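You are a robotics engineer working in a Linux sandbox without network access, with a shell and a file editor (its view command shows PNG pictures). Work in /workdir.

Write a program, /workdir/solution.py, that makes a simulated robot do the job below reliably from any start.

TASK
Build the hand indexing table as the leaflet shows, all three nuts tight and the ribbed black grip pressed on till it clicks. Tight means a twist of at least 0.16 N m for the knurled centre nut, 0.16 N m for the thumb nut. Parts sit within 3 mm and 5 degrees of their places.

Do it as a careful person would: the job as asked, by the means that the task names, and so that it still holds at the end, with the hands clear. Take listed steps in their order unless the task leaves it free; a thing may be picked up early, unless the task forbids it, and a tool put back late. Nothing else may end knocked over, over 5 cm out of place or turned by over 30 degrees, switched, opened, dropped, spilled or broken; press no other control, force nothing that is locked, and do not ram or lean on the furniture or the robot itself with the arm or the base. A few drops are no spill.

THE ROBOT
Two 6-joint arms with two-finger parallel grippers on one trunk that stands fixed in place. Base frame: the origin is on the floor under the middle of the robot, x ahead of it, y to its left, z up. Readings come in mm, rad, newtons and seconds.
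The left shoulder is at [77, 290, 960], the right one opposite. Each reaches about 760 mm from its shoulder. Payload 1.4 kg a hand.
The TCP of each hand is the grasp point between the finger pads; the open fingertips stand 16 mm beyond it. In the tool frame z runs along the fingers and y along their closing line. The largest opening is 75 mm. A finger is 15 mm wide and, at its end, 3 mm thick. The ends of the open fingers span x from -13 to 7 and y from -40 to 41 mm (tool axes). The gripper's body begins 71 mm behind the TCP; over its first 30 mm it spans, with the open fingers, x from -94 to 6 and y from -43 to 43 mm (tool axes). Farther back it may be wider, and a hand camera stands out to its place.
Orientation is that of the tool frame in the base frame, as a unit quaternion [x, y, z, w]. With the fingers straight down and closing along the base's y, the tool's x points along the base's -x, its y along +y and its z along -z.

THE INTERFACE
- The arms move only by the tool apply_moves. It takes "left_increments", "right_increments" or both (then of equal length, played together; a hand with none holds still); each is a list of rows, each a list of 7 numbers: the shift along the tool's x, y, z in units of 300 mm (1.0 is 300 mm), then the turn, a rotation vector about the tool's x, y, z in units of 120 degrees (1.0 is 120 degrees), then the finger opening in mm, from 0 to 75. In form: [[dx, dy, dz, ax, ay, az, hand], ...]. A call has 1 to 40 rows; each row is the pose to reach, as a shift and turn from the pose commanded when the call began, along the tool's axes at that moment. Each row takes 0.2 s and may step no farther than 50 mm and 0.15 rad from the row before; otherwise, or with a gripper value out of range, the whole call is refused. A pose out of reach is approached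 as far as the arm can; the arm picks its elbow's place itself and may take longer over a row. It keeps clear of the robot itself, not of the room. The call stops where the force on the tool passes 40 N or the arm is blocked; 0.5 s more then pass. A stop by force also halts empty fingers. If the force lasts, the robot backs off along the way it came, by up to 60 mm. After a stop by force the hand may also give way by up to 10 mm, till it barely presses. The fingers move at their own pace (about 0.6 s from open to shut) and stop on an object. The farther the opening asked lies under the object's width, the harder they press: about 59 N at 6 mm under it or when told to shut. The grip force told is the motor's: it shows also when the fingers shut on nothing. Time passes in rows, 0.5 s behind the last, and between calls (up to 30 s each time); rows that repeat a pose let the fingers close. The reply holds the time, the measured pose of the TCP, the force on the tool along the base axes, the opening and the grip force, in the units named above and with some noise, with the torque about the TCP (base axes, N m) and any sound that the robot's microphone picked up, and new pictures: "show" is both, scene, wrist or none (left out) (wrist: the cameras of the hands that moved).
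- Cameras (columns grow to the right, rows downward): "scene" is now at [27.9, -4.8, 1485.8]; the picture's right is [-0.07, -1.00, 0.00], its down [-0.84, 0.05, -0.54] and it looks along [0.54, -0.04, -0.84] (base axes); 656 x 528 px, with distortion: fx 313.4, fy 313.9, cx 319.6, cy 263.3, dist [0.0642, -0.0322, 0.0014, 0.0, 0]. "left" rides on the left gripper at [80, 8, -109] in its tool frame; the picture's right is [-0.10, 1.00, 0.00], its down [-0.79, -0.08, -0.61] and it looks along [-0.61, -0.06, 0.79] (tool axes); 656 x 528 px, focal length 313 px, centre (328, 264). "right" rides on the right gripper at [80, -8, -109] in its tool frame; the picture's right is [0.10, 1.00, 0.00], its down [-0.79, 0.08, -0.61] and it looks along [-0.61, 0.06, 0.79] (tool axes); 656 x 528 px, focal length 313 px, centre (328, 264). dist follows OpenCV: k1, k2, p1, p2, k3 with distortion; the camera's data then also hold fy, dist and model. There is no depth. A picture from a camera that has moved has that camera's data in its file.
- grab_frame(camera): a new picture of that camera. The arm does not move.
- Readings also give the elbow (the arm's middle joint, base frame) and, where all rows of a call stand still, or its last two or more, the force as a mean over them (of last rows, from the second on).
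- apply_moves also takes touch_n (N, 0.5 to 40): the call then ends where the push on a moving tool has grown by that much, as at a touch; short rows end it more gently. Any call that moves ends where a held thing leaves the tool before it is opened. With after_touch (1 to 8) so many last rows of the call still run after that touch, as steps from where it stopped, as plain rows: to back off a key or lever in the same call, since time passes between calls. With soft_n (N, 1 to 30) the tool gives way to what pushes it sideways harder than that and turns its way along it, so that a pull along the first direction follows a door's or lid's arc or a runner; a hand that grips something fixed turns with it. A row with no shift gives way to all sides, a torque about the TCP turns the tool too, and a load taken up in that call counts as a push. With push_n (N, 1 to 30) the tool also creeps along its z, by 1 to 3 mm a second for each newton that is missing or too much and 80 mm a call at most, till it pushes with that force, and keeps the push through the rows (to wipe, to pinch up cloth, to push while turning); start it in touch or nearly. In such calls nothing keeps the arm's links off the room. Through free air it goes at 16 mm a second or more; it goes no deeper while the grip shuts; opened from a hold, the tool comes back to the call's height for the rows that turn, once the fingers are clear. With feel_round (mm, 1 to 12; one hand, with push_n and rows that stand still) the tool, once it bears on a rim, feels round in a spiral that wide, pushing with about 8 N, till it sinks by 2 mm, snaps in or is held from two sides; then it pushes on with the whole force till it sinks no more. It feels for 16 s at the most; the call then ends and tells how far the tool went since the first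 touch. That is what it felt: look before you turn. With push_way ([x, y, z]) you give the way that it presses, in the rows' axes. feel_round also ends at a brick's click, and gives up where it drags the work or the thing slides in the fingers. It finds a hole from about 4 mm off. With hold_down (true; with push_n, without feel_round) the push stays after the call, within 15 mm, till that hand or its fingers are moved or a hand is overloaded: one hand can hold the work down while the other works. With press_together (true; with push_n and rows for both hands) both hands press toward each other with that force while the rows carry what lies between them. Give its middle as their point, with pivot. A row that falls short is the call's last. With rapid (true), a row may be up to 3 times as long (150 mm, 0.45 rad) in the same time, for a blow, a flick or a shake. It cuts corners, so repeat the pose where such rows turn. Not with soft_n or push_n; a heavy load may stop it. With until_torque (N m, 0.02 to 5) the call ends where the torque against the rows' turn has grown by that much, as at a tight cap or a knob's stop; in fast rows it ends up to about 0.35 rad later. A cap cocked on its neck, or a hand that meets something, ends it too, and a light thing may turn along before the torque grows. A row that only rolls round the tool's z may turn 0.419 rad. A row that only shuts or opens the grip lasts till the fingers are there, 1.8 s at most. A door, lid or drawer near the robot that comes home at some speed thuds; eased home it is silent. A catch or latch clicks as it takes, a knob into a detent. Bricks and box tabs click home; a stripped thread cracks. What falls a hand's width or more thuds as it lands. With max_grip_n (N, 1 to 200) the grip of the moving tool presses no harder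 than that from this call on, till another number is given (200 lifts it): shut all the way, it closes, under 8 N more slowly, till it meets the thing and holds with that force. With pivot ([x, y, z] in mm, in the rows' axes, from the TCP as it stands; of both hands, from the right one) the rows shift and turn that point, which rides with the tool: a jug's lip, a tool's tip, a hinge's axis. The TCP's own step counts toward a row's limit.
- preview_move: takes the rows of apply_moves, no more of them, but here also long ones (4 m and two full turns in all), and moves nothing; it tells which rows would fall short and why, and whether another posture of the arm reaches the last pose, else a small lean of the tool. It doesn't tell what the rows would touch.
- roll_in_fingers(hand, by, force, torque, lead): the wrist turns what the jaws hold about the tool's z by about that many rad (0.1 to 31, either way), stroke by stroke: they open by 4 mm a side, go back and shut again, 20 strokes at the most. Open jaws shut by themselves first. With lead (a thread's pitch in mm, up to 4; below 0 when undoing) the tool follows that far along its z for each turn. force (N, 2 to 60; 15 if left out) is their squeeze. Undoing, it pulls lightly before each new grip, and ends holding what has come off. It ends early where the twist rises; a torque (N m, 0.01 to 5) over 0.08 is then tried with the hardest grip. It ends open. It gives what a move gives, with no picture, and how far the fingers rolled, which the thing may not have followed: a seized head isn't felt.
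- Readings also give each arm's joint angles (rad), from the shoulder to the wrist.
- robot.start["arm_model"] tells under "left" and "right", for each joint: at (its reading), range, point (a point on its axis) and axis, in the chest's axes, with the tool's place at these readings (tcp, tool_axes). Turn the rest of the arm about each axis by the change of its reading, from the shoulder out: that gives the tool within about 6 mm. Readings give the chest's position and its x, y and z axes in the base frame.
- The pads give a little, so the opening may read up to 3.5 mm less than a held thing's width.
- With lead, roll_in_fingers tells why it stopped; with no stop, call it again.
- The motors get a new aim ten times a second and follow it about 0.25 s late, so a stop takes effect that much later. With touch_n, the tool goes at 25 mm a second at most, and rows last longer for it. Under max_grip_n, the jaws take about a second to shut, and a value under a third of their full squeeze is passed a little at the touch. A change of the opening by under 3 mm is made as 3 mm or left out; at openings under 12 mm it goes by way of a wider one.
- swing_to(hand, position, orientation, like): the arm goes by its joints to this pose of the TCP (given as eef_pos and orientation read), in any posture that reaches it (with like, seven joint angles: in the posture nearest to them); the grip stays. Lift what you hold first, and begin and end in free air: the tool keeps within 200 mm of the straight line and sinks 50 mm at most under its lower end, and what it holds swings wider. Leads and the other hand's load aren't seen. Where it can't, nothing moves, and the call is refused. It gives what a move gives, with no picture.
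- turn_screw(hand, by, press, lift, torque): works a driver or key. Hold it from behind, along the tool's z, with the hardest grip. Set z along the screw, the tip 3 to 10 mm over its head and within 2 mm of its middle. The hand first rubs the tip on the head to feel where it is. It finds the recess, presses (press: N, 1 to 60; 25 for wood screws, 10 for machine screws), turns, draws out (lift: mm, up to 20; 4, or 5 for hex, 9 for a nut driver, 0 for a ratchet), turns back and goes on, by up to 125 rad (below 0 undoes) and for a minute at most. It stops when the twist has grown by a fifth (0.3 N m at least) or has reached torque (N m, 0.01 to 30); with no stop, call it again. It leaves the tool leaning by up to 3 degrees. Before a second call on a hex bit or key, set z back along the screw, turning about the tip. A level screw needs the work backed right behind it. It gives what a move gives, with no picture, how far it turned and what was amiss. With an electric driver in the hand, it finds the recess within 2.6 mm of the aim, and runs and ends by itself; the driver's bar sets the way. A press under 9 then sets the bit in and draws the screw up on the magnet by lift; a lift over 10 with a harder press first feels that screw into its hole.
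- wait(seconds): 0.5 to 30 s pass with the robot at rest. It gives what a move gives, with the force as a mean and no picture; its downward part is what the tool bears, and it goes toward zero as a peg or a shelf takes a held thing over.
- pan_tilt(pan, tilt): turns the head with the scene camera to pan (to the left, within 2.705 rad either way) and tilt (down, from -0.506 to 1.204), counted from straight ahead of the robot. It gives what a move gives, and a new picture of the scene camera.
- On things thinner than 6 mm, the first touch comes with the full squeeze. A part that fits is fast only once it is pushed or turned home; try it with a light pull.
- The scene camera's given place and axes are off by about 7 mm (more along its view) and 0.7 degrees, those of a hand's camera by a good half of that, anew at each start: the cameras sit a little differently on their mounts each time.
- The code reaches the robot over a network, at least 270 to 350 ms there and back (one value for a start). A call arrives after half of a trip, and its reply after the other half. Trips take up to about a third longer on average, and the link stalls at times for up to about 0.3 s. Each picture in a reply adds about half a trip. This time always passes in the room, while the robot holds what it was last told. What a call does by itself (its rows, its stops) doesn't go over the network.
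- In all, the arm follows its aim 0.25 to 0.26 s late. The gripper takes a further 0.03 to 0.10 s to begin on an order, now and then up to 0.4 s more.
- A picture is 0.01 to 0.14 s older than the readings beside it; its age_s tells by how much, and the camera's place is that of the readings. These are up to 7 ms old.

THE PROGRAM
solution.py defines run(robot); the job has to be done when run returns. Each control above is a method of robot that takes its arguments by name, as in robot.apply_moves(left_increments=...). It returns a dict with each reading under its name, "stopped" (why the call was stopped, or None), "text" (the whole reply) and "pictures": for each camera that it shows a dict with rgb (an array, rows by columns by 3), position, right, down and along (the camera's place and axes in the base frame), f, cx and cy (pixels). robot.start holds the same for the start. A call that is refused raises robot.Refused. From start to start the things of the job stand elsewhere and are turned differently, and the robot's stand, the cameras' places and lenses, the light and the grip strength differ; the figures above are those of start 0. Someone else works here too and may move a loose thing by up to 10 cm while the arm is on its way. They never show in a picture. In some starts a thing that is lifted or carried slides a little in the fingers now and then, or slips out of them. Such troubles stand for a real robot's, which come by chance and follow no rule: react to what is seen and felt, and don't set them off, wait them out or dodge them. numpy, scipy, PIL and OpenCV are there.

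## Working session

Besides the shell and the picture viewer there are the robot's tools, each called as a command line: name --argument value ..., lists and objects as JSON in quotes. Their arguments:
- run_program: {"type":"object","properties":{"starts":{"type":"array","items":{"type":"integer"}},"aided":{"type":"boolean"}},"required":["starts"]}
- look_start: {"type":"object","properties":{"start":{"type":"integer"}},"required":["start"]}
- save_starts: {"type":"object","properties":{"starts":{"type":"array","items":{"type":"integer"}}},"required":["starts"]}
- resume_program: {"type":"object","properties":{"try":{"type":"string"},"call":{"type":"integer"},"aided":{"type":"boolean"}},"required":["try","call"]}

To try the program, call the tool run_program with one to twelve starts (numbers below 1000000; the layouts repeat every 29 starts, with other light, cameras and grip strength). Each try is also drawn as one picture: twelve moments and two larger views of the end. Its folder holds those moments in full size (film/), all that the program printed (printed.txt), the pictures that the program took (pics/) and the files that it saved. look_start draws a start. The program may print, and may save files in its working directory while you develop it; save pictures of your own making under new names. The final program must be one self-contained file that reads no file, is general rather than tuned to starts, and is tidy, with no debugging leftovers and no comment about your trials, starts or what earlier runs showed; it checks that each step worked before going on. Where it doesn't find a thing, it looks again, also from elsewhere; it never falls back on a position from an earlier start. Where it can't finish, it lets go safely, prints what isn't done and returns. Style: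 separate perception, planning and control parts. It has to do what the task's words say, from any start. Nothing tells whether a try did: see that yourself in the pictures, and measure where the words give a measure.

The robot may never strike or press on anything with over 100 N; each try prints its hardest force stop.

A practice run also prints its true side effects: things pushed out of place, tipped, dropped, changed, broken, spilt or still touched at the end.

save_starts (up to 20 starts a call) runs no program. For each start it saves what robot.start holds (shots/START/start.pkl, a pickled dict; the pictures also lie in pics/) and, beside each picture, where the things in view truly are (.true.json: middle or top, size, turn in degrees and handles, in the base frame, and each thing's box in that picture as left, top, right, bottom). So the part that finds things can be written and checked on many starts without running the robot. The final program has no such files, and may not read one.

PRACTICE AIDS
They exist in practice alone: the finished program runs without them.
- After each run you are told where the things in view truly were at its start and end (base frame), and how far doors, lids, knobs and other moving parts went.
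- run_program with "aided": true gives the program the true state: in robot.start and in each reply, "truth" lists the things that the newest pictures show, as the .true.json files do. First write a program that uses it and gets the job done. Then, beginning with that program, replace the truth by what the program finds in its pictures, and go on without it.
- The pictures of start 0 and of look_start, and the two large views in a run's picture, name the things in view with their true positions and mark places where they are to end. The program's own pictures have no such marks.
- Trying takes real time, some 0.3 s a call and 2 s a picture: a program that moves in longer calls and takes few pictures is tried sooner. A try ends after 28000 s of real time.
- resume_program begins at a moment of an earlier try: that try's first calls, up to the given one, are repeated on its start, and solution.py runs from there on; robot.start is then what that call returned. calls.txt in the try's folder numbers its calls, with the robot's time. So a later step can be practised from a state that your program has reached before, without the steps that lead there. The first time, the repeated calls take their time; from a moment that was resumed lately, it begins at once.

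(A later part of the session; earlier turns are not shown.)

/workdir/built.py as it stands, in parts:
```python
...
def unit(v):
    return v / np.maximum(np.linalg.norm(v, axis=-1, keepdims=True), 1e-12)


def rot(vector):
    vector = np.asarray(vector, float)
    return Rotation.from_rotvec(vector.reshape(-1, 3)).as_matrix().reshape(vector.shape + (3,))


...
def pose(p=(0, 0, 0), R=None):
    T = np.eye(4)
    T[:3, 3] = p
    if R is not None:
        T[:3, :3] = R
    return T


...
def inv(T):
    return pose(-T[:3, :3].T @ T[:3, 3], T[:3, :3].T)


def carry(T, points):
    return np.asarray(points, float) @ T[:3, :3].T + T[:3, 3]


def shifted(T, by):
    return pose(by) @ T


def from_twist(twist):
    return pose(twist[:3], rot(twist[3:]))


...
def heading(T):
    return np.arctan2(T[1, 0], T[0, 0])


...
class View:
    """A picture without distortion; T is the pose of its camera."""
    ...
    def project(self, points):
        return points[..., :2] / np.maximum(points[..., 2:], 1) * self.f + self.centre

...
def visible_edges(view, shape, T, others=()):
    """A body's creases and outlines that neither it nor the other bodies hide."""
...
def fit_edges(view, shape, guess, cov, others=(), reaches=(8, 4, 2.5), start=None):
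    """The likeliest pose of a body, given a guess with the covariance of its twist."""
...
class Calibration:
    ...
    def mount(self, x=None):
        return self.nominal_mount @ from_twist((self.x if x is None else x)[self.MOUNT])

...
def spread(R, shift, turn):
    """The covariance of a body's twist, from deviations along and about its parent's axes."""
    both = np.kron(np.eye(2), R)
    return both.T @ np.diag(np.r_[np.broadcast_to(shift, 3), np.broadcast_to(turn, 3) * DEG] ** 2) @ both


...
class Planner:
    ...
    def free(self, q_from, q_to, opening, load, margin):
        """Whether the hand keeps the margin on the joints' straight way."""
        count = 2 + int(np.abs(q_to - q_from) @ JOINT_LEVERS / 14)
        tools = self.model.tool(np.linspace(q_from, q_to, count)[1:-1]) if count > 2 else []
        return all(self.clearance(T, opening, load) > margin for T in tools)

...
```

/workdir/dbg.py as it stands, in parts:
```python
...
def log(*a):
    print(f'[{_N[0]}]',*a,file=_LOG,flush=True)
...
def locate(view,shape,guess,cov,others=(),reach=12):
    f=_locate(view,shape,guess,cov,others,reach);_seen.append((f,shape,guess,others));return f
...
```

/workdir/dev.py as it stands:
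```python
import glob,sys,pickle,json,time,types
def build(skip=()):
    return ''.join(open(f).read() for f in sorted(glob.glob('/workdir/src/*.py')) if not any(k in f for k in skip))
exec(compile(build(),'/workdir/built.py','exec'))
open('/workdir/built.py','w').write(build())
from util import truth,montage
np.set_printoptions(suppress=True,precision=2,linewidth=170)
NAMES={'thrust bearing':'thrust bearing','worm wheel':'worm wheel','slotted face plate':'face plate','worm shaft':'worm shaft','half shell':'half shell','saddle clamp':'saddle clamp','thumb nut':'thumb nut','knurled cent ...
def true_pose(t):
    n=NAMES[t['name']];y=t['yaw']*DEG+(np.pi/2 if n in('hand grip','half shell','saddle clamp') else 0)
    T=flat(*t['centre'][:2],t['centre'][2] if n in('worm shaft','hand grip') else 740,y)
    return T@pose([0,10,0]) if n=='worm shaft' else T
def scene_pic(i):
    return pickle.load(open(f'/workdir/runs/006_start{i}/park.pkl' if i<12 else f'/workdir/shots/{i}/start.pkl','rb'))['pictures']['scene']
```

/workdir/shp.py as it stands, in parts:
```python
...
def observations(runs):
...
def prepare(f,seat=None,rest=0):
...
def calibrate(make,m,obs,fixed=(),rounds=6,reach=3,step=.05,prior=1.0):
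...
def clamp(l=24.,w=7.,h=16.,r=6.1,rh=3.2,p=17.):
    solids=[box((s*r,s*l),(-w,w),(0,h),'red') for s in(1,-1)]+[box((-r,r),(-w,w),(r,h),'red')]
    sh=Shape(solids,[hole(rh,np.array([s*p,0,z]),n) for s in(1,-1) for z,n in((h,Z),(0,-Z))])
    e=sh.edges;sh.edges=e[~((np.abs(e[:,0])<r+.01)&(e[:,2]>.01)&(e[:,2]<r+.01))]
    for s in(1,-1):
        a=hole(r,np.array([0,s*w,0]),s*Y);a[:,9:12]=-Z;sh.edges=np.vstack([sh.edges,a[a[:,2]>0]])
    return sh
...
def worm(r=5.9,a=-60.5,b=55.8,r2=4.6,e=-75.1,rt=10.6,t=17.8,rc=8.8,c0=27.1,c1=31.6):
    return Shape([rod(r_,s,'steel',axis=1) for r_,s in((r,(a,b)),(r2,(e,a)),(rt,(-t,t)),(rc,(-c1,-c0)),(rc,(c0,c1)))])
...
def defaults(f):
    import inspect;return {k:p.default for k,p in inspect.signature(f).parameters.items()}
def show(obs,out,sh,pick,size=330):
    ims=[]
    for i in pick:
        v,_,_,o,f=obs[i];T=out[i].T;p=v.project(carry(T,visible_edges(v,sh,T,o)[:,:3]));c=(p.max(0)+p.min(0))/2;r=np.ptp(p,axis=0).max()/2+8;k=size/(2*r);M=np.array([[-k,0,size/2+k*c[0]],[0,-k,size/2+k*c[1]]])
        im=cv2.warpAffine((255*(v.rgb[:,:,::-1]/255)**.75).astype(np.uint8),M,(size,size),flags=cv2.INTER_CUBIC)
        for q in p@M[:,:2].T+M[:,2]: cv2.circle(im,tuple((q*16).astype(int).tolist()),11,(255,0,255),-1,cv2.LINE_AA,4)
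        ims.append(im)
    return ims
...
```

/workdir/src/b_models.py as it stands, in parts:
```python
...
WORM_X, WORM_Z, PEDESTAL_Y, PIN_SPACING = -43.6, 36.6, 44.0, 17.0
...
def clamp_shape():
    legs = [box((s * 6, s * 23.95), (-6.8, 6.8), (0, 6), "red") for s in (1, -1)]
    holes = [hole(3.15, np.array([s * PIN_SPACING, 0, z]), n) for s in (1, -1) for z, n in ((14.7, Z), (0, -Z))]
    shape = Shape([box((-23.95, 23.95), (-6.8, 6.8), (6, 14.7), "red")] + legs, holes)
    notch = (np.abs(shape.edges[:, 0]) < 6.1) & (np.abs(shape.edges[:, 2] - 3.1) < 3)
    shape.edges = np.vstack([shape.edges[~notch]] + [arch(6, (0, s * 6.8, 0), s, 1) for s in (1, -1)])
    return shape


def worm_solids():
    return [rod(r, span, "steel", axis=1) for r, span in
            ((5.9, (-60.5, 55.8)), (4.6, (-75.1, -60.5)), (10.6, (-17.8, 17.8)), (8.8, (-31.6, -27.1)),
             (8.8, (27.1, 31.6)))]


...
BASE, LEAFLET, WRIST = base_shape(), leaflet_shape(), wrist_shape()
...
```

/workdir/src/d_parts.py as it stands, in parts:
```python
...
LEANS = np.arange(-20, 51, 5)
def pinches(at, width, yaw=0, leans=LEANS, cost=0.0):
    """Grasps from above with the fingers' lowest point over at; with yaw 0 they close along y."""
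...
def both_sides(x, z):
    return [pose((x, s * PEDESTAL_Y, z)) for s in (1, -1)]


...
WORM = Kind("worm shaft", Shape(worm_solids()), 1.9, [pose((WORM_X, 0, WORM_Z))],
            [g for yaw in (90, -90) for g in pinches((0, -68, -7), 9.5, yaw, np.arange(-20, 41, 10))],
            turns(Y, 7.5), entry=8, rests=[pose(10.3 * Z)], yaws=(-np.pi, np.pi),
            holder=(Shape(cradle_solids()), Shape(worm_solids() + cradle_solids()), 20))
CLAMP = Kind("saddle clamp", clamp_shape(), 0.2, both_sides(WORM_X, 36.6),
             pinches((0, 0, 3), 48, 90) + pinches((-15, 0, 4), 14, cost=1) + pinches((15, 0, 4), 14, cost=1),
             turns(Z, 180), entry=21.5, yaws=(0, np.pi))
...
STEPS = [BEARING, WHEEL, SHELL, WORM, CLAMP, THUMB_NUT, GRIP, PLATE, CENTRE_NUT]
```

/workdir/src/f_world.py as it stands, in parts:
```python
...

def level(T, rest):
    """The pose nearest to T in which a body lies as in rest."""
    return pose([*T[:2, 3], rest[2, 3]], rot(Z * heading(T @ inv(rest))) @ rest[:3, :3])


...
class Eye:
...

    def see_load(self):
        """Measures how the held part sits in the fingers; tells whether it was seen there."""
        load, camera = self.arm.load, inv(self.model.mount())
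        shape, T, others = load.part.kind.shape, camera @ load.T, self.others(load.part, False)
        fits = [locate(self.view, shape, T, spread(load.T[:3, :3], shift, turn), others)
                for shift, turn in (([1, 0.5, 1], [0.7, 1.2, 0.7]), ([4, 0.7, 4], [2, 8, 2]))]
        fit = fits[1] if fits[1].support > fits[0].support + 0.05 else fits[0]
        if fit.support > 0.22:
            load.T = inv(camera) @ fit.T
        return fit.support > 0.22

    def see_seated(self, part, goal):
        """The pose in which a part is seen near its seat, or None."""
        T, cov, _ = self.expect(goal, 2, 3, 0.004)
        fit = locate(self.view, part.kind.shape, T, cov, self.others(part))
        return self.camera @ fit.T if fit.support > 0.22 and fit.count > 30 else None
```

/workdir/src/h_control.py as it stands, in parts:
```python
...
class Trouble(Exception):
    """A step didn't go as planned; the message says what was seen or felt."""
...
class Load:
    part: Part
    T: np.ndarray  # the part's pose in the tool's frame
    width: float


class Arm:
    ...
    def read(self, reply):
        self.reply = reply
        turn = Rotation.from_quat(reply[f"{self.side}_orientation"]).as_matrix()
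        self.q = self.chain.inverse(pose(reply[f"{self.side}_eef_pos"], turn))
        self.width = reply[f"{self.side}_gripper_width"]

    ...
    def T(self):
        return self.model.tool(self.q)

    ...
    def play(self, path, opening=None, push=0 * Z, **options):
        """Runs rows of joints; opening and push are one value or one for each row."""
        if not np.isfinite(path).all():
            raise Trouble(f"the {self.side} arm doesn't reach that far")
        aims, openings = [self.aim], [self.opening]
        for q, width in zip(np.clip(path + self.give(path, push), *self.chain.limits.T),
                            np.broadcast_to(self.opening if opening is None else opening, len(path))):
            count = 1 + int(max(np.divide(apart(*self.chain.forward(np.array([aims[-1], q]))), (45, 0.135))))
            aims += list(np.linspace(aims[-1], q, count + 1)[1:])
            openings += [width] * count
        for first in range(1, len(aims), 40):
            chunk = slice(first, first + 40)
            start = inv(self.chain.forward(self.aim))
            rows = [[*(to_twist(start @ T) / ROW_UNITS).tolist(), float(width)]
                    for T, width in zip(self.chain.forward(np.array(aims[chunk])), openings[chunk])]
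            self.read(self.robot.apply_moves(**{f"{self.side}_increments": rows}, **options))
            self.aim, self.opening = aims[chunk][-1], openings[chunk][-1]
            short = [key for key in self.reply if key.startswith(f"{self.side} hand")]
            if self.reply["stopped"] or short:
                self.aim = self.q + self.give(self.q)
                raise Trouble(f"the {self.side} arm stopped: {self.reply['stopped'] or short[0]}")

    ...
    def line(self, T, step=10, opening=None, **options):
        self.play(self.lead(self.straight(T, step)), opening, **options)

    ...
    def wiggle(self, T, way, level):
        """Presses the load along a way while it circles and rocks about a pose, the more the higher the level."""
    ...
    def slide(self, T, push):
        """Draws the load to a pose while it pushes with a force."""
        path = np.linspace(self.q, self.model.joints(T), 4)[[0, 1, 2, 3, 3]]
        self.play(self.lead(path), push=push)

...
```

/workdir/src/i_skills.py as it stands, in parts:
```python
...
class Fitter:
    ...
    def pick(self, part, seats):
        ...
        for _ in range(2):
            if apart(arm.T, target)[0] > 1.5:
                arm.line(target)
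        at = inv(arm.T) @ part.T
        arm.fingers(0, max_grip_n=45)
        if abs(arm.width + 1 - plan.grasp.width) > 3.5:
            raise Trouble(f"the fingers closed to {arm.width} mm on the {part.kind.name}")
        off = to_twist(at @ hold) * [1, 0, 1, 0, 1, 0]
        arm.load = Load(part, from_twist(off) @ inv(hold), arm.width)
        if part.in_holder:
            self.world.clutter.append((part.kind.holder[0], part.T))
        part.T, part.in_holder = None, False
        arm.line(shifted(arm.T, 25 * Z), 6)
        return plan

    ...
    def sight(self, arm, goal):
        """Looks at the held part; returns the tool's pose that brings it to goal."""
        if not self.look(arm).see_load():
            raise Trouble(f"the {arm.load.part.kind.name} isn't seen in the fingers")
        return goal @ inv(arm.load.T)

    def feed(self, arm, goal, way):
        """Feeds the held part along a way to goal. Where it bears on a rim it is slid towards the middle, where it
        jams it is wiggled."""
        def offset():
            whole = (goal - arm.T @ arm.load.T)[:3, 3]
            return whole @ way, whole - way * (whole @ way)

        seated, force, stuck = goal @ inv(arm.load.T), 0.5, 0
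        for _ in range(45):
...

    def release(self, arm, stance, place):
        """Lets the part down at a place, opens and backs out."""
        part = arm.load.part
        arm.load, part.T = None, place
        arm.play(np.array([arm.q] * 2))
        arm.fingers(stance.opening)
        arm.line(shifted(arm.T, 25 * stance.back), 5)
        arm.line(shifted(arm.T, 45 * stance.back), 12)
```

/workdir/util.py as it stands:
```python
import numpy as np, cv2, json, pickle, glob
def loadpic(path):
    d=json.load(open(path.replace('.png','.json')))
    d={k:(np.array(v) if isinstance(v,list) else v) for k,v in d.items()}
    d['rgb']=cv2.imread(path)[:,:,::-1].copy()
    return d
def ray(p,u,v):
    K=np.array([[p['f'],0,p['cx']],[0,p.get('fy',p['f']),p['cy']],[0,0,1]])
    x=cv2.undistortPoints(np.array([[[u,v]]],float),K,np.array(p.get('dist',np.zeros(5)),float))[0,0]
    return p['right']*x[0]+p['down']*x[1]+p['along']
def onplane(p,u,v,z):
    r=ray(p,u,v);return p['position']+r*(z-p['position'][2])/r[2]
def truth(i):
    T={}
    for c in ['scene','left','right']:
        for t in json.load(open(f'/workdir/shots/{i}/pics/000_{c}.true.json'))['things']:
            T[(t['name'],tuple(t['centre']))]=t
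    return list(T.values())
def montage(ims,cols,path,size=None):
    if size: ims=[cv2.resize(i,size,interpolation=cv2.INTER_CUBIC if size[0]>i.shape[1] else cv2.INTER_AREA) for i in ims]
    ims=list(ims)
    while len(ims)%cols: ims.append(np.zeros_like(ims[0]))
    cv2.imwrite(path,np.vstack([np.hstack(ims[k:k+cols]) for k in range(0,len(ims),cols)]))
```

View /workdir/m.png

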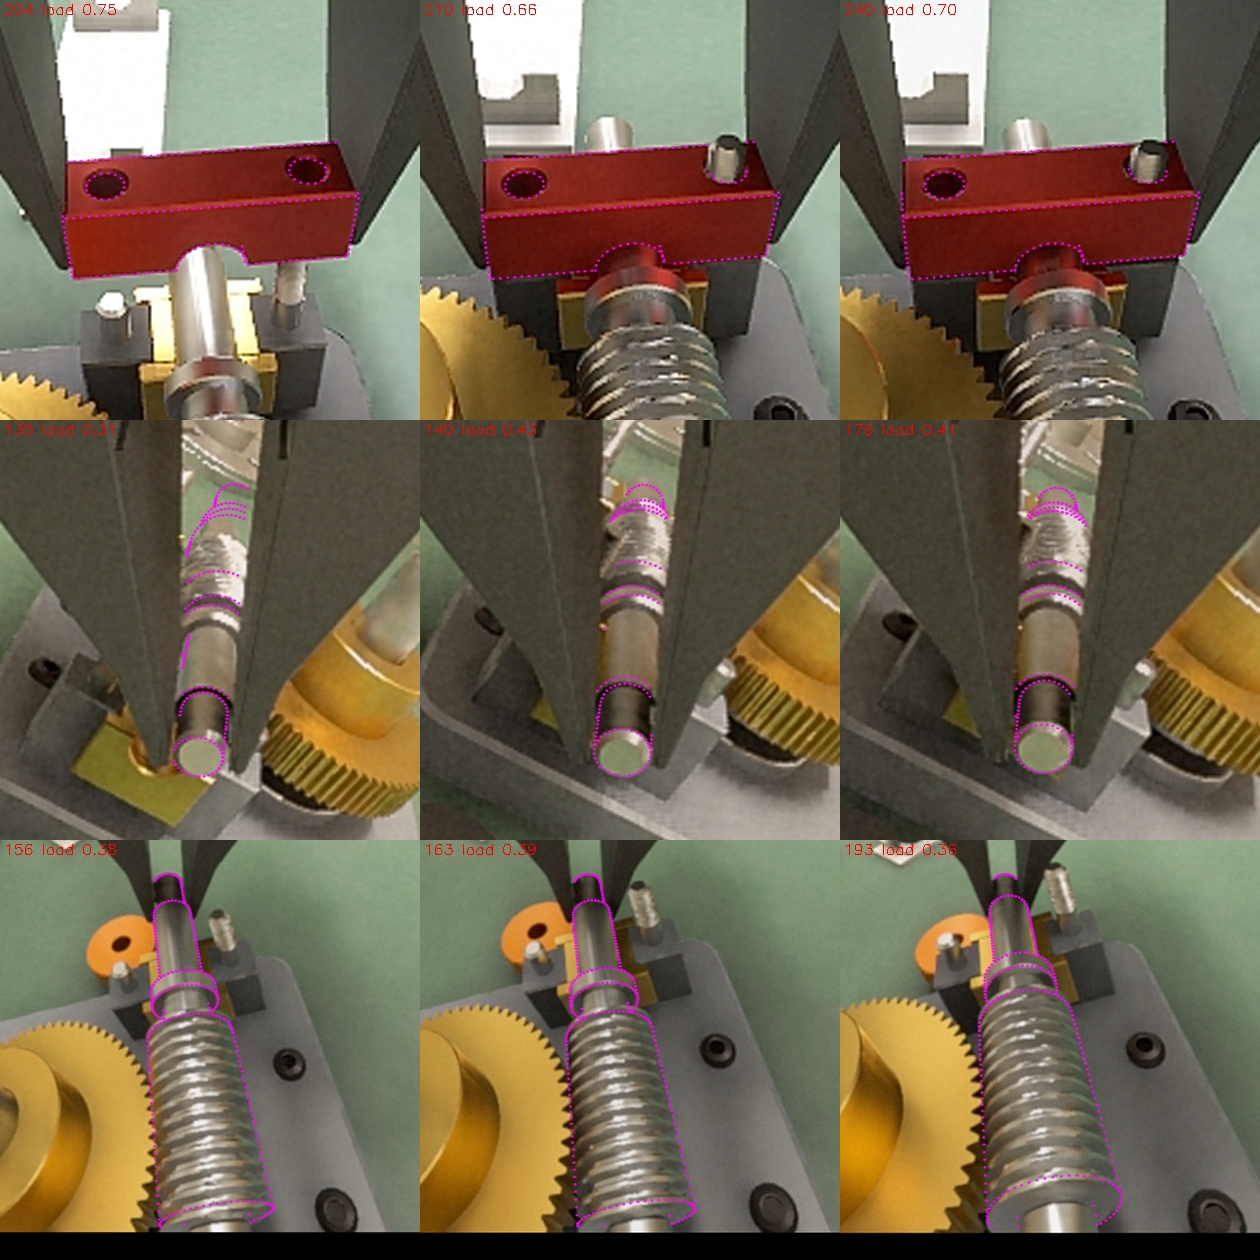

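```bash
cd /workdir; cat shp.py; ls runs/020_start1/pics | tail -22 | head -8; python3 - <<'EOF'
import pickle,numpy as np
from dev import *
for r in ['020_start1','020_start10','016_start3']:
    F,R=pickle.load(open(f'runs/{r}/dbg.pkl','rb'))
    print(r,[(f['n'],f['what'][4:]) for f in F if f['name']=='saddle clamp'][:12])
EOF
```

```text
from dev import *
from scipy.spatial import cKDTree
import os,util
def observations(runs):
    out=[]
    for d in runs:
        F,R=pickle.load(open(d+'/dbg.pkl','rb'))
        js={}
        for j in glob.glob(d+'/pics/*.json'):
            js[tuple(np.round(json.load(open(j))['position'],1))]=j[:-5]+'.png'
        pics=[r['pictures'] for n,k,r in R if n=='grab_frame']
        ns=sorted({f['n'] for f in F})
        first=int([l for l in open(d+'/log.txt')][0][1:].split(']')[0])
        sn=sorted(glob.glob(d+'/snap*.pkl'))
        calls=[(n,r) for n,k,r in R if n!='preview_move']
        n0=int(open(d+'/calls.txt').read().split('\n')[-2].split()[0])-len(calls)
        for f in F:
            n,r=calls[f['n']-n0-1]
            if n!='grab_frame': continue
            f['file']=js[tuple(np.round(list(r['pictures'].values())[0]['position'],1))];f['run']=d
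        base={f['n']:f for f in F if f['what']=='see_base' and f['ok']}
        for f in F:
            f['base']=base[f['n']]['T'] if f['n'] in base else None
        out+=[f for f in F if f['ok'] and 'file' in f]
    return out
def prepare(f,seat=None,rest=0):
    v=View(util.loadpic(f['file']));tool=inv(f['mount']);others=[(finger_shape(round(f['width'])),tool),(PALM,tool)]
    if 'others' in f:
        S={'base':BASE,**{k.name:k.shape for k in STEPS}};others+=[(S[n],T) for n,T in f['others'] if n in S and n!='base']
    if f['base'] is not None and f['what']!='see_base': others.append((BASE,f['base']))
    T=f['T'];cov=spread(np.eye(3),3,3)
    if f['what']=='see_part':
        cam=f['cam'] if f['base'] is None else pose(BENCH*Z)@inv(f['base'])
        T=inv(cam)@level(cam@T,pose((BENCH+rest)*Z));cov=spread(np.eye(3),[3,3,2.0 if f['base'] is None else .4],[.3,.3,3])
    elif seat is not None and f['base'] is not None and f['what']=='see_seated':
        P=inv(f['base'])@T;s=min(seat,key=lambda s:np.linalg.norm((s-P)[:3,3]))
        if np.linalg.norm((s-P)[:3,3])<4: T=f['base']@pose(s[:3,3],rot(Z*heading(P)));cov=spread(np.eye(3),[.4,.4,.25],[.3,.3,2])
    return [v,T,cov,others,f]
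def calibrate(make,m,obs,fixed=(),rounds=6,reach=3,step=.05,prior=1.0):
    names=[k for k in m if k not in fixed];out=[None]*len(obs);m0=dict(m)
    for it in range(rounds):
        sh=make(**m);D=[]
        for k in names:
            a=make(**{**m,k:m[k]+step})
            _,ix=cKDTree(np.c_[a.edges[:,:3],3*np.abs(a.edges[:,3:6])]).query(np.c_[sh.edges[:,:3],3*np.abs(sh.edges[:,3:6])])
            d=a.edges[ix,:3]-sh.edges[:,:3];t=sh.edges[:,3:6];d-=t*(d*t).sum(1)[:,None];d/=step;d[np.linalg.norm(d,axis=1)>2.5]=0;D.append(d)
        D=np.stack(D,2);tree=cKDTree(sh.edges[:,:6])
        H=np.eye(len(names))/prior**2;g=np.array([m0[k]-m[k] for k in names])/prior**2;sup=[]
        for i,(view,T0,cov,others,f) in enumerate(obs):
            ft=fit_edges(view,sh,T0,cov,others,(reach+2,reach,2.5),start=out[i].T if out[i] else None);out[i]=ft;T=ft.T;sup.append(ft.support)
            e=visible_edges(view,sh,T,others)
            if len(e)<10: continue
            n=edge_normals(view,T,e);off,st=edge_candidates(view,view.project(carry(T,e[:,:3])),n,reach)
            S=root(cov);J=edge_motion(view,T,e,n);Jm=np.einsum('ij,ijk->ik',J[:,:3],D[tree.query(e[:,:6])[1]]);Jp=J@S
            sg=max(.5,reach/2*.7**it);w=st*np.exp(-.5*(off/sg)**2);w/=w.sum(1,keepdims=True)+.25
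            W=w.sum(1);b=(w*off).sum(1);u=np.linalg.solve(S,to_twist(inv(T0)@T))
            A=np.linalg.inv(np.eye(6)+(Jp.T*W)@Jp);B=(Jm.T*W)@Jp
            H+=(Jm.T*W)@Jm-B@A@B.T;g+=Jm.T@b-B@A@(Jp.T@b-u)
        for k,x in zip(names,np.linalg.solve(H,g)*1.2): m[k]+=x
    print(make.__name__,len(obs),'support',np.mean(sup).round(3),{k:round(float(m[k]),2) for k in m})
    return out
def shell(wi=6.1,wb=10.1,wf=12.9,yi=7.5,yo=11.2,z0=2.,h=16.):
    solids, marks = [], []
    for s in (1, -1):
        solids += [box((s * wi, s * wb), (-yi, yi), (z0, h), "brass")]
        solids += [box((s * wi, s * wf), (t * yi, t * yo), (0, h), "brass") for t in (1, -1)]
        trough = hole(wi, np.array([0, s * yo, h]), s * Y)
        trough[:, 9:12] = Z
        marks += [trough[trough[:, 2] < h], line((-wi, s * yo, 0), (wi, s * yo, 0), s * Y)]
    return Shape(solids, marks, [box((-wi, wi), (-yo, yo), (z0, h-wi), "brass")])
def clamp(l=24.,w=7.,h=16.,r=6.1,rh=3.2,p=17.):
    solids=[box((s*r,s*l),(-w,w),(0,h),'red') for s in(1,-1)]+[box((-r,r),(-w,w),(r,h),'red')]
    sh=Shape(solids,[hole(rh,np.array([s*p,0,z]),n) for s in(1,-1) for z,n in((h,Z),(0,-Z))])
    e=sh.edges;sh.edges=e[~((np.abs(e[:,0])<r+.01)&(e[:,2]>.01)&(e[:,2]<r+.01))]
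    for s in(1,-1):
        a=hole(r,np.array([0,s*w,0]),s*Y);a[:,9:12]=-Z;sh.edges=np.vstack([sh.edges,a[a[:,2]>0]])
    return sh
def bearing(r=23.5,t=4.8,h=17.,b=8.1):
    return Shape([rod(r,(h-t,h),"steel"),rod(r,(0,t),"steel")],[hole(b,h*Z,Z),hole(b,0*Z,-Z)],[rod(r-2.5,(t,h-t),"dark")])
def wheel(r=33.,t=12.,rh=17.7,h=30.,b=8.2):
    return Shape([rod(r,(0,t),"brass"),rod(rh,(t,h),"brass")],[hole(b,h*Z,Z)])
def worm(r=5.9,a=-60.5,b=55.8,r2=4.6,e=-75.1,rt=10.6,t=17.8,rc=8.8,c0=27.1,c1=31.6):
    return Shape([rod(r_,s,'steel',axis=1) for r_,s in((r,(a,b)),(r2,(e,a)),(rt,(-t,t)),(rc,(-c1,-c0)),(rc,(c0,c1)))])
def plate(r=47.2,t=11.5,rh=17.4,h=26.,b=8.,so=45.,si=24.,sw=3.4):
    marks=[hole(b,h*Z,Z)]
    for k in range(4):
        slot=carry(flat(0,0,t,k*np.pi/2),[(so,sw,0),(si,sw,0),(si,-sw,0),(so,-sw,0)]);marks+=[line(p,q,Z) for p,q in zip(slot,slot[1:])]
    return Shape([rod(r,(0,t),"steel"),rod(rh,(t,h),"steel")],marks)
def thumb(r=12.3,b=3.45,z0=3.,h=14.): return Shape([rod(r,(z0,h),'dark')],[hole(b,h*Z,Z)],[rod(r-3,(0,z0),'dark')])
def centre(r=15.8,b=4.45,z0=3.,h=14.): return thumb(r,b,z0,h)
def defaults(f):
    import inspect;return {k:p.default for k,p in inspect.signature(f).parameters.items()}
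def show(obs,out,sh,pick,size=330):
    ims=[]
    for i in pick:
        v,_,_,o,f=obs[i];T=out[i].T;p=v.project(carry(T,visible_edges(v,sh,T,o)[:,:3]));c=(p.max(0)+p.min(0))/2;r=np.ptp(p,axis=0).max()/2+8;k=size/(2*r);M=np.array([[-k,0,size/2+k*c[0]],[0,-k,size/2+k*c[1]]])
        im=cv2.warpAffine((255*(v.rgb[:,:,::-1]/255)**.75).astype(np.uint8),M,(size,size),flags=cv2.INTER_CUBIC)
        for q in p@M[:,:2].T+M[:,2]: cv2.circle(im,tuple((q*16).astype(int).tolist()),11,(255,0,255),-1,cv2.LINE_AA,4)
        ims.append(im)
    return ims
if __name__=='__main__':
    O=observations(sys.argv[1].split(','));ims=[]
    for make,name,seat,fixed in((shell,'half shell',both_sides(WORM_X,20.8),['h']),(clamp,'saddle clamp',both_sides(WORM_X,36.6),['p']),(bearing,'thrust bearing',[pose(14*Z)],['h']),(wheel,'worm wheel',[pose(31*Z)],['h']),(worm,'worm shaft',None,[]),(plate,'face plate',[pose(61*Z)],['h']),(thumb,'thumb nut',None,['h']),(centre,'centre nut',None,['h'])):
        if len(sys.argv)>2 and make.__name__ not in sys.argv[2]: continue
        obs=[prepare(f,seat) for f in O if f['name']==name]
        if not obs: continue
        m=defaults(make);out=calibrate(make,m,obs,fixed)
        print('  ',' '.join(f"{f['n']}{f['what'][4]}{(inv(f['base'])@o.T)[:3,3].round(1)}" for (_,_,_,_,f),o in zip(obs,out) if f['base'] is not None and f['what']!='see_part')[:700])
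        ims+=show(obs,out,make(**m),[1,len(obs)//2,-1])
    montage(ims,6,'m.png',(250,250))
259_left.json
259_left.png
262_left.json
262_left.png
264_left.json
264_left.png
266_left.json
266_left.png
020_start1 [(191, 'part'), (193, 'part'), (195, 'part'), (202, 'load'), (204, 'load'), (208, 'load'), (210, 'load'), (212, 'load'), (214, 'load'), (216, 'load'), (218, 'load'), (220, 'load')]
020_start10 [(184, 'part'), (186, 'part'), (191, 'load'), (193, 'load'), (197, 'load'), (199, 'load'), (201, 'load'), (203, 'load'), (205, 'load'), (207, 'load'), (209, 'load'), (211, 'load')]
016_start3 [(165, 'part'), (167, 'part'), (174, 'load'), (176, 'load'), (184, 'load'), (189, 'seated'), (191, 'part'), (193, 'part'), (199, 'load'), (201, 'load'), (212, 'load'), (217, 'seated')]
```

```bash
cd /workdir; cat > zo.py <<'EOF'
# zo.py run:n:what ...  raw zoomed crops round a fit, with sparse overlay
from shp import *
S={'base':BASE,**{k.name:k.shape for k in STEPS}}
ims=[];cache={}
for a in sys.argv[1:]:
    r,n,w=a.split(':');d=glob.glob(f'runs/{r}')[0]
    O=cache.get(d) or cache.setdefault(d,observations([d]))
    f=[f for f in O if f['n']==int(n) and w in f['what']][0];v=View(util.loadpic(f['file']));sh=S[f['name'].rstrip('+')]
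    p=v.project(carry(f['T'],visible_edges(v,sh,f['T'])[:,:3]));c=(p.max(0)+p.min(0))/2;rr=np.ptp(p,axis=0).max()/2+14;size=520;k=size/(2*rr);M=np.array([[-k,0,size/2+k*c[0]],[0,-k,size/2+k*c[1]]])
    im=cv2.warpAffine((255*(v.rgb[:,:,::-1]/255)**.6).astype(np.uint8),M,(size,size),flags=cv2.INTER_CUBIC)
    for q in (p@M[:,:2].T+M[:,2])[::2]: cv2.circle(im,tuple((q*16).astype(int).tolist()),11,(255,255,0),-1,cv2.LINE_AA,4)
    ims.append(im)
montage(ims,min(3,len(ims)) if len(ims)!=4 else 2,'m.png')
EOF
python3 zo.py 020_start1:195:part 020_start1:204:load 020_start10:193:load 016_start3:176:load 016_start3:184:load 016_start3:189:seated
```

```text
(no output)
```

View /workdir/m.png

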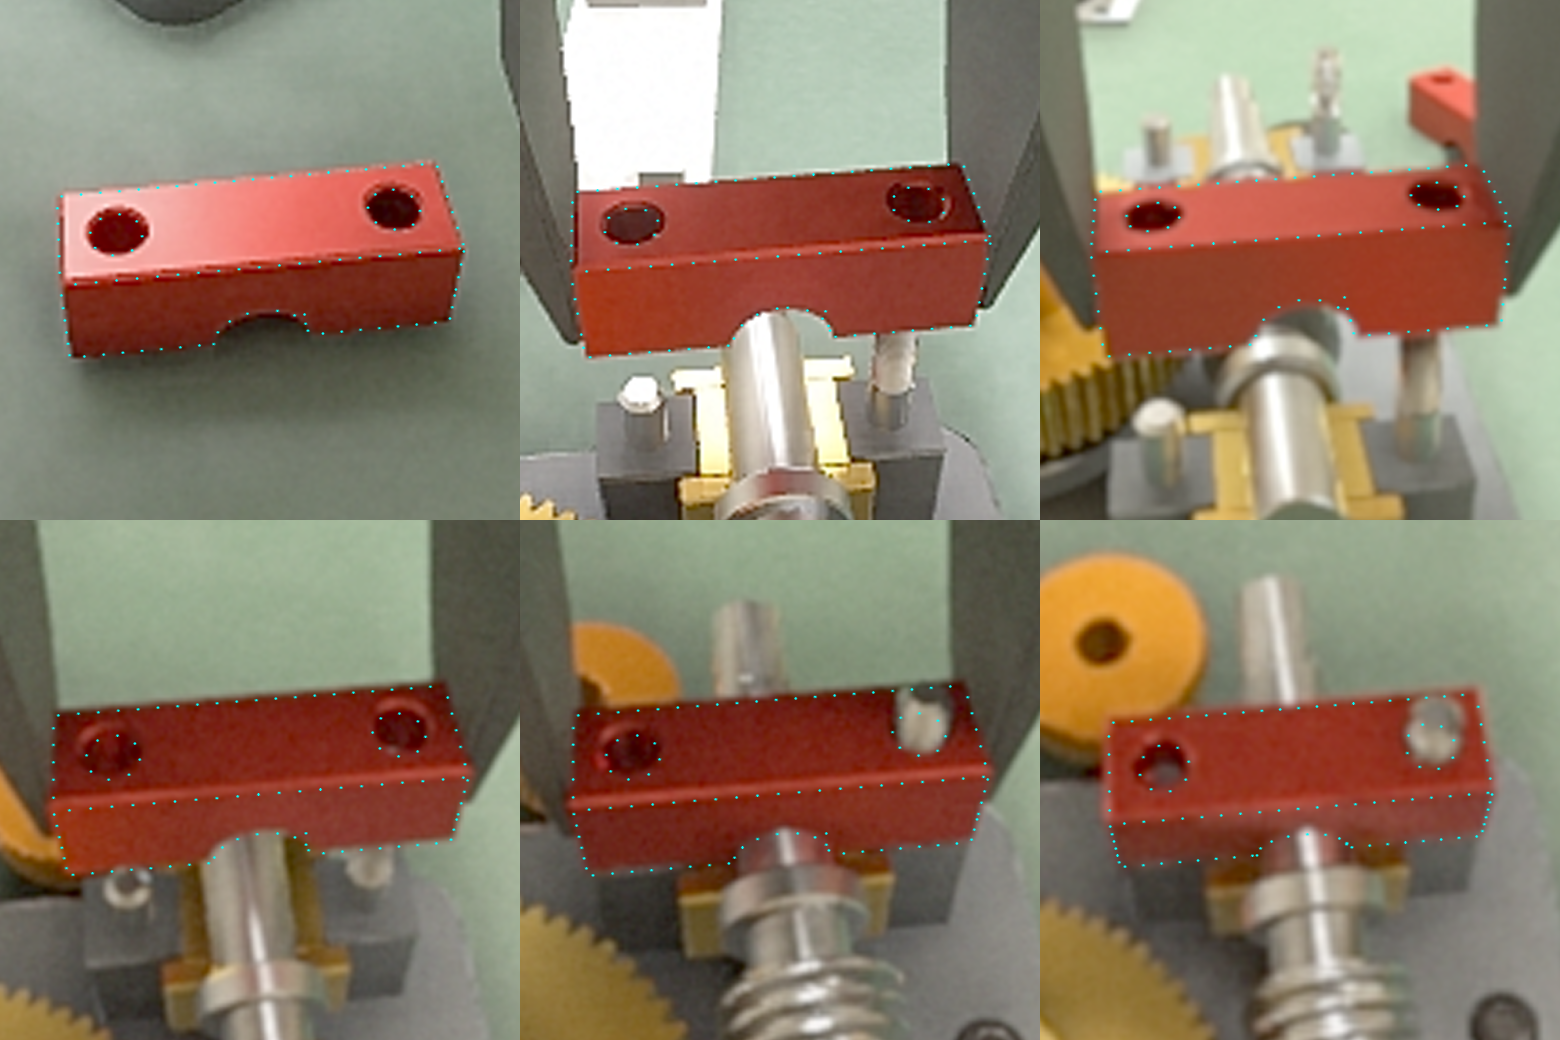

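```bash
cd /workdir; export OMP_NUM_THREADS=1 OPENBLAS_NUM_THREADS=1; cat > shp2.py <<'EOF'
from shp import *
O=observations(['runs/020_start1','runs/020_start10','runs/020_start3','runs/016_start3'])
def seated(f,seats,cov):
    o=prepare(f);P=inv(f['base'])@f['T'];s=min(seats,key=lambda s:np.linalg.norm((s-P)[:3,3]))
    o[1]=f['base']@pose(s[:3,3],rot(Z*np.pi*round(heading(P)/np.pi)) if f['name']!='worm shaft' else None);o[2]=cov;return o
rng={'runs/020_start1':(208,216),'runs/020_start10':(199,207),'runs/016_start3':(184,189)}
obs=[]
for f in O:
    if f['name']!='saddle clamp': continue
    a,b=rng.get(f['run'],(0,0))
    if f['what']=='see_part': obs.append(prepare(f))
    elif a<=f['n']<=b and f['base'] is not None: obs.append(seated(f,both_sides(WORM_X,37.2),spread(np.eye(3),[.25,.25,1],[1,.7,.7])))
m=defaults(clamp);m['h']=15.7
out=calibrate(clamp,m,obs,['p'],reach=2)
for o,ft in zip(obs,out):
    f=o[4];free=fit_edges(o[0],clamp(**m),ft.T,spread(np.eye(3),3,2),o[3],(3,2.5))
    print(f['run'][5:],f['n'],f['what'][4:],round(ft.support,2),(inv(f['base'])@ft.T)[:3,3].round(1) if f['base'] is not None else '', 'free along %.1f'%(np.linalg.norm(free.T[:3,3])-np.linalg.norm(ft.T[:3,3])))
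ims=show(obs,out,clamp(**m),[2,4,11,len(obs)-4])
rng={'runs/020_start1':(183,188),'runs/020_start10':(140,146),'runs/020_start3':(163,171)}
obs=[]
for f in O:
    if f['name']!='worm shaft': continue
    a,b=rng.get(f['run'],(0,0))
    if a<=f['n']<=b and f['base'] is not None: obs.append(seated(f,[pose((WORM_X,0,36.8))],spread(np.eye(3),[.25,.7,.3],[.3,.01,.3])))
m=defaults(worm)
out=calibrate(worm,m,obs,[],reach=2.5)
for o,ft in zip(obs,out):
    f=o[4];free=fit_edges(o[0],worm(**m),ft.T,spread(np.eye(3),3,2),o[3],(3,2.5))
    print(f['run'][5:],f['n'],f['what'][4:],round(ft.support,2),(inv(f['base'])@ft.T)[:3,3].round(1), 'free along %.1f'%(np.linalg.norm(free.T[:3,3])-np.linalg.norm(ft.T[:3,3])))
ims+=show(obs,out,worm(**m),[0,1,3,len(obs)-1])
montage(ims,4,'m.png',(380,380))
EOF
python3 shp2.py
```

```text
clamp 21 support 0.653 {'l': 23.95, 'w': 6.88, 'h': 15.2, 'r': 6.01, 'rh': 3.15, 'p': 17.0}
020_start1 191 part 0.85 [ 80.7 103.7   0.2] free along -0.2
020_start1 193 part 0.72 [ 80.9 103.5   0.2] free along -0.6
020_start1 195 part 0.73 [ 80.5 103.5   0.3] free along -0.3
020_start1 208 load 0.71 [-43.9 -43.9  37.5] free along -0.1
020_start1 210 load 0.71 [-43.8 -43.8  37.6] free along -0.2
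020_start1 212 load 0.71 [-43.6 -43.8  37.6] free along -0.3
020_start1 214 load 0.71 [-43.6 -43.7  37.9] free along -0.5
020_start1 216 load 0.7 [-43.6 -43.7  38. ] free along -0.5
020_start10 184 part 0.62 [-79.1  97.5  -0.2] free along 0.4
020_start10 186 part 0.56 [-79.4  97.6   0.4] free along -0.2
020_start10 199 load 0.55 [-43.5  43.9  38. ] free along 0.1
020_start10 201 load 0.54 [-43.5  44.1  38.2] free along -0.6
020_start10 203 load 0.53 [-43.6  44.1  38.2] free along -0.5
020_start10 205 load 0.54 [-43.6  44.1  38.2] free along -0.5
020_start10 207 load 0.53 [-43.6  44.1  38.3] free along -0.7
016_start3 165 part 0.73 [-103.5  122.3   -0.8] free along 1.2
016_start3 167 part 0.75 [-103.5  122.4   -0.9] free along 0.6
016_start3 184 load 0.61 [-43.6 -44.3  36.6] free along 0.4
016_start3 189 seated 0.49 [-43.2 -44.2  35.7] free along 1.7
016_start3 191 part 0.69 [-169.9   11.2   -0.2] free along 0.4
016_start3 193 part 0.72 [-169.7   11.1   -0.5] free along 0.4
worm 11 support 0.403 {'r': 5.98, 'a': -61.09, 'b': 55.88, 'r2': 4.93, 'e': -74.36, 'rt': 10.78, 't': 17.86, 'rc': 9.0, 'c0': 26.7, 'c1': 31.33}
020_start1 183 load 0.33 [-43.7   0.1  36.6] free along -1.4
020_start1 188 seated 0.36 [-43.9  -0.2  36.8] free along 1.1
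020_start10 140 load 0.46 [-43.7  -0.8  36.8] free along -1.4
020_start10 142 load 0.45 [-43.4  -0.3  36.9] free along -0.5
020_start10 144 load 0.47 [-43.3  -0.4  37. ] free along -0.3
020_start10 146 load 0.47 [-43.3  -0.3  36.9] free along -0.2
020_start3 163 load 0.41 [-43.3  -0.2  36.8] free along 0.2
020_start3 165 load 0.39 [-43.5  -0.6  36.8] free along 0.3
020_start3 167 load 0.38 [-43.5  -0.5  36.9] free along 0.2
020_start3 169 load 0.36 [-43.4  -0.5  36.7] free along 0.3
020_start3 171 load 0.35 [-44.   -0.7  36.9] free along -0.5
```

View /workdir/m.png

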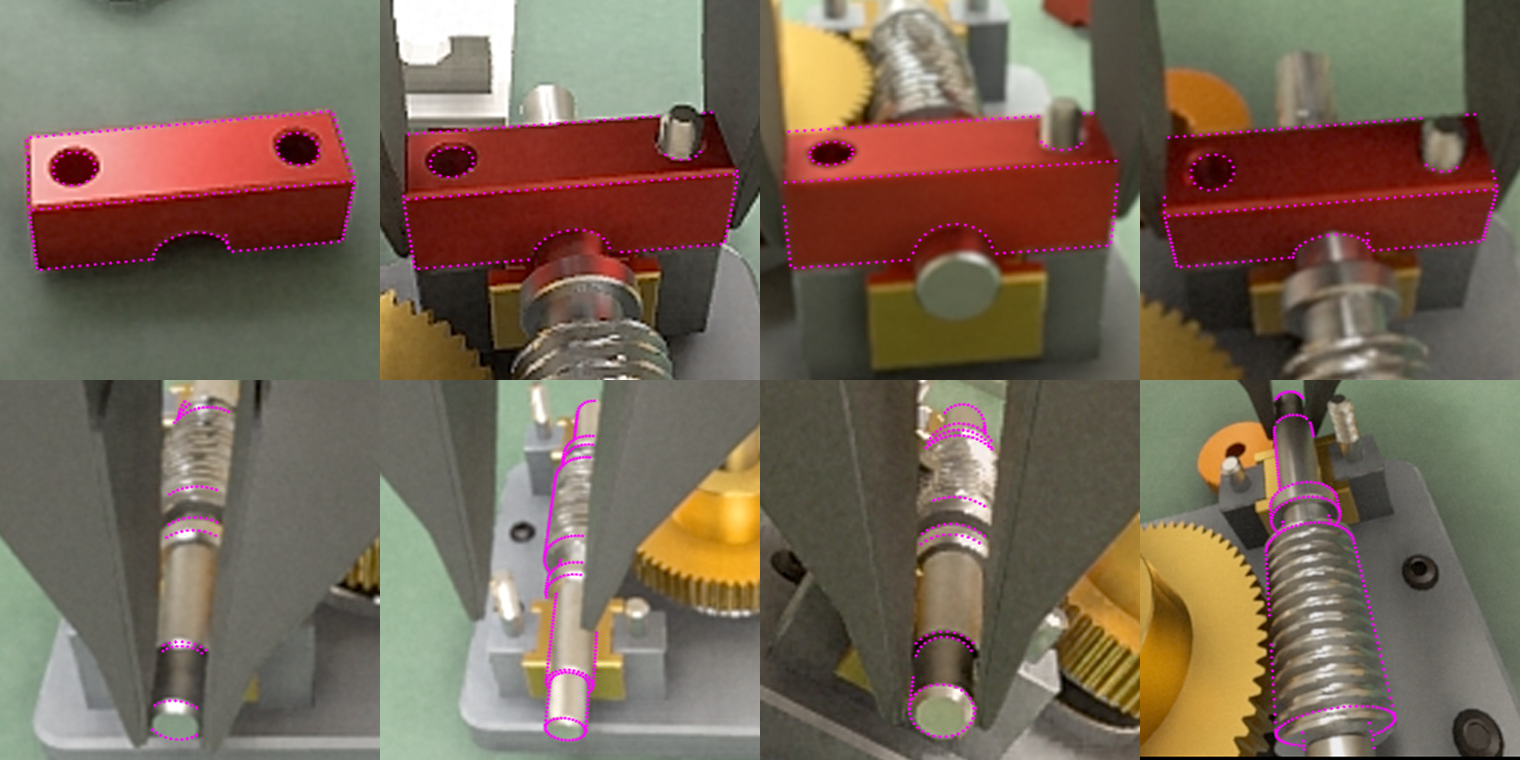

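```bash
cd /workdir; python3 - <<'EOF'
def sub(p,a,b,n=1):
    s=open(p).read();assert a in s,(p,a);open(p,'w').write(s.replace(a,b) if n==0 else s.replace(a,b,n))
p='src/b_models.py'
sub(p,'(-6.8, 6.8)','(-6.9, 6.9)',0);sub(p,'14.7','15.4',0);sub(p,'s * 6.8, 0), s, 1','s * 6.9, 0), s, 1')
sub(p,'''((5.9, (-60.5, 55.8)), (4.6, (-75.1, -60.5)), (10.6, (-17.8, 17.8)), (8.8, (-31.6, -27.1)),
             (8.8, (27.1, 31.6)))]''','''((5.95, (-61, 55.8)), (4.9, (-74.6, -61)), (10.7, (-17.8, 17.8)), (8.9, (-31.4, -26.9)),
             (8.9, (26.9, 31.4)))]''')
p='src/d_parts.py'
sub(p,'''[g for yaw in (90, -90) for g in pinches((0, -68, -7), 9.5, yaw, np.arange(-20, 41, 10))]''','''[g for yaw, cost in ((90, 1.5), (-90, 0)) for g in pinches((0, -68, -7), 10, yaw, LEANS[::2], cost)]''')
sub(p,'pinches((0, 0, 3), 48, 90) + pinches((-15, 0, 4), 14, cost=1) + pinches((15, 0, 4), 14, cost=1)','pinches((0, 0, 5), 48, 90) + pinches((-15, 0, 5), 14, cost=1) + pinches((15, 0, 5), 14, cost=1)')
sub(p,'52.3','52.6')
p='src/f_world.py'
s=open(p).read();a=s.index('    def see_load(');b=s.index('    def see_seated(')
s=s[:a]+'''    def see_load(self):
        """Measures how the held part sits in the fingers; tells whether it was seen there. Its distance from the
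        camera shows poorly, so half of that is taken from where it was gripped."""
        load, camera = self.arm.load, inv(self.model.mount())
        shape, others, R = load.part.kind.shape, self.others(load.part, False), load.T[:3, :3]
        firm = locate(self.view, shape, camera @ load.gripped, spread(R, [1.2, 0.5, 1.2], [0.7, 1.5, 0.7]), others)
        slid = locate(self.view, shape, camera @ load.T, spread(R, [4, 0.7, 4], [2, 8, 2]), others)
        fit = slid if slid.support > firm.support + 0.06 else firm
        if fit.support < 0.22:
            return False
        ray = unit(fit.T[:3, 3])
        load.T = inv(camera) @ shifted(fit.T, 0.5 * ray * (ray @ (camera @ load.gripped - fit.T)[:3, 3]))
        if fit is slid:
            load.gripped = load.T
        return True

'''+s[b:]
s=s.replace('''def level(T, rest):''','''def depth_off(T, goal, way, eye):
    """How far a body seen at T is short of goal, given that it is on the way there and that its distance from the
    eye is uncertain."""
    off, ray = (goal - T)[:3, 3], unit(T[:3, 3] - eye)
    across = ray - way * (ray @ way)
    return (off - ray * np.clip(off @ across / (across @ across + 0.03), -7, 7)) @ way


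def level(T, rest):''')
open(p,'w').write(s)
p='src/h_control.py'
sub(p,'''    T: np.ndarray  # the part's pose in the tool's frame
    width: float
''','''    T: np.ndarray  # the part's pose in the tool's frame
    gripped: np.ndarray  # the same, when the fingers closed or it last slid
''')
sub(p,'(45, 0.135)','(45, 0.145)')
p='src/i_skills.py'
sub(p,'''        arm.load = Load(part, from_twist(off) @ inv(hold), arm.width)''','''        held = from_twist(off) @ inv(hold)
        arm.load = Load(part, held, held)''')
s=open(p).read();a=s.index('    def feed(');b=s.index('    def release(')
s=s[:a]+'''    def feed(self, arm, goal, way, tolerance=2.0):
        """Feeds the held part along a way to goal. Where it bears on a rim it is slid towards the middle, where it
        jams it is wiggled."""
        def offset():
            whole = (goal - arm.T @ arm.load.T)[:3, 3]
            return whole @ way, whole - way * (whole @ way)

        seated, force, stuck = goal @ inv(arm.load.T), 0.5, 0
        for _ in range(50):
            before, aside = offset()
            guess = 0.12 * stuck * rot(way * 2.4 * stuck) @ X
            toward = unit(aside + guess)
            if not stuck:
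                step = min(14, before + 6)
                arm.line(shifted(seated, way * (step - before)), 2.5)
            elif stuck % 3 == 0 or (stuck == 1 and np.linalg.norm(aside) < 0.6):
                arm.wiggle(shifted(seated, -way * before), way, min(1 + stuck // 4, 4))
            else:
                arm.slide(shifted(seated, guess + 0.8 * toward - way * before), 2 * way + force * toward)
            free = before - offset()[0] > (2.5 if stuck else step - 5) and offset()[0] > tolerance
            if not free:
                seated = self.sight(arm, goal)
                log('   feed', stuck, 'depth %.1f' % offset()[0], 'aside', offset()[1].round(1), 'f %.2f' % force, 'off %.1f' % depth_off(arm.T @ arm.load.T, goal, way, arm.model.camera(arm.q)[:3, 3]))
                if offset()[0] < 5 and depth_off(arm.T @ arm.load.T, goal, way, arm.model.camera(arm.q)[:3, 3]) < tolerance:
                    return
                if stuck % 3:
                    force = np.clip(force + np.clip(0.15 * ((offset()[1] + guess) @ toward + 0.8), -0.4, 0.35), 0.2, 2.5)
            stuck = 0 if free else stuck + 1
            if stuck > 18:
                break
        raise Trouble(f"the {arm.load.part.kind.name} stays {offset()[0]:.0f} mm short of its seat")

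'''+s[b:]
open(p,'w').write(s)
EOF
python3 - <<'EOF'
from dev import *
for g in (WORM.grasps[2],WORM.grasps[10]): print(g.cost,g.T[:3,0],g.T[:3,2])
EOF
```

```text
1.5 [-0. -1.  0.] [ 0.  0. -1.]
0.0 [-0.  1.  0.] [ 0.  0. -1.]
```

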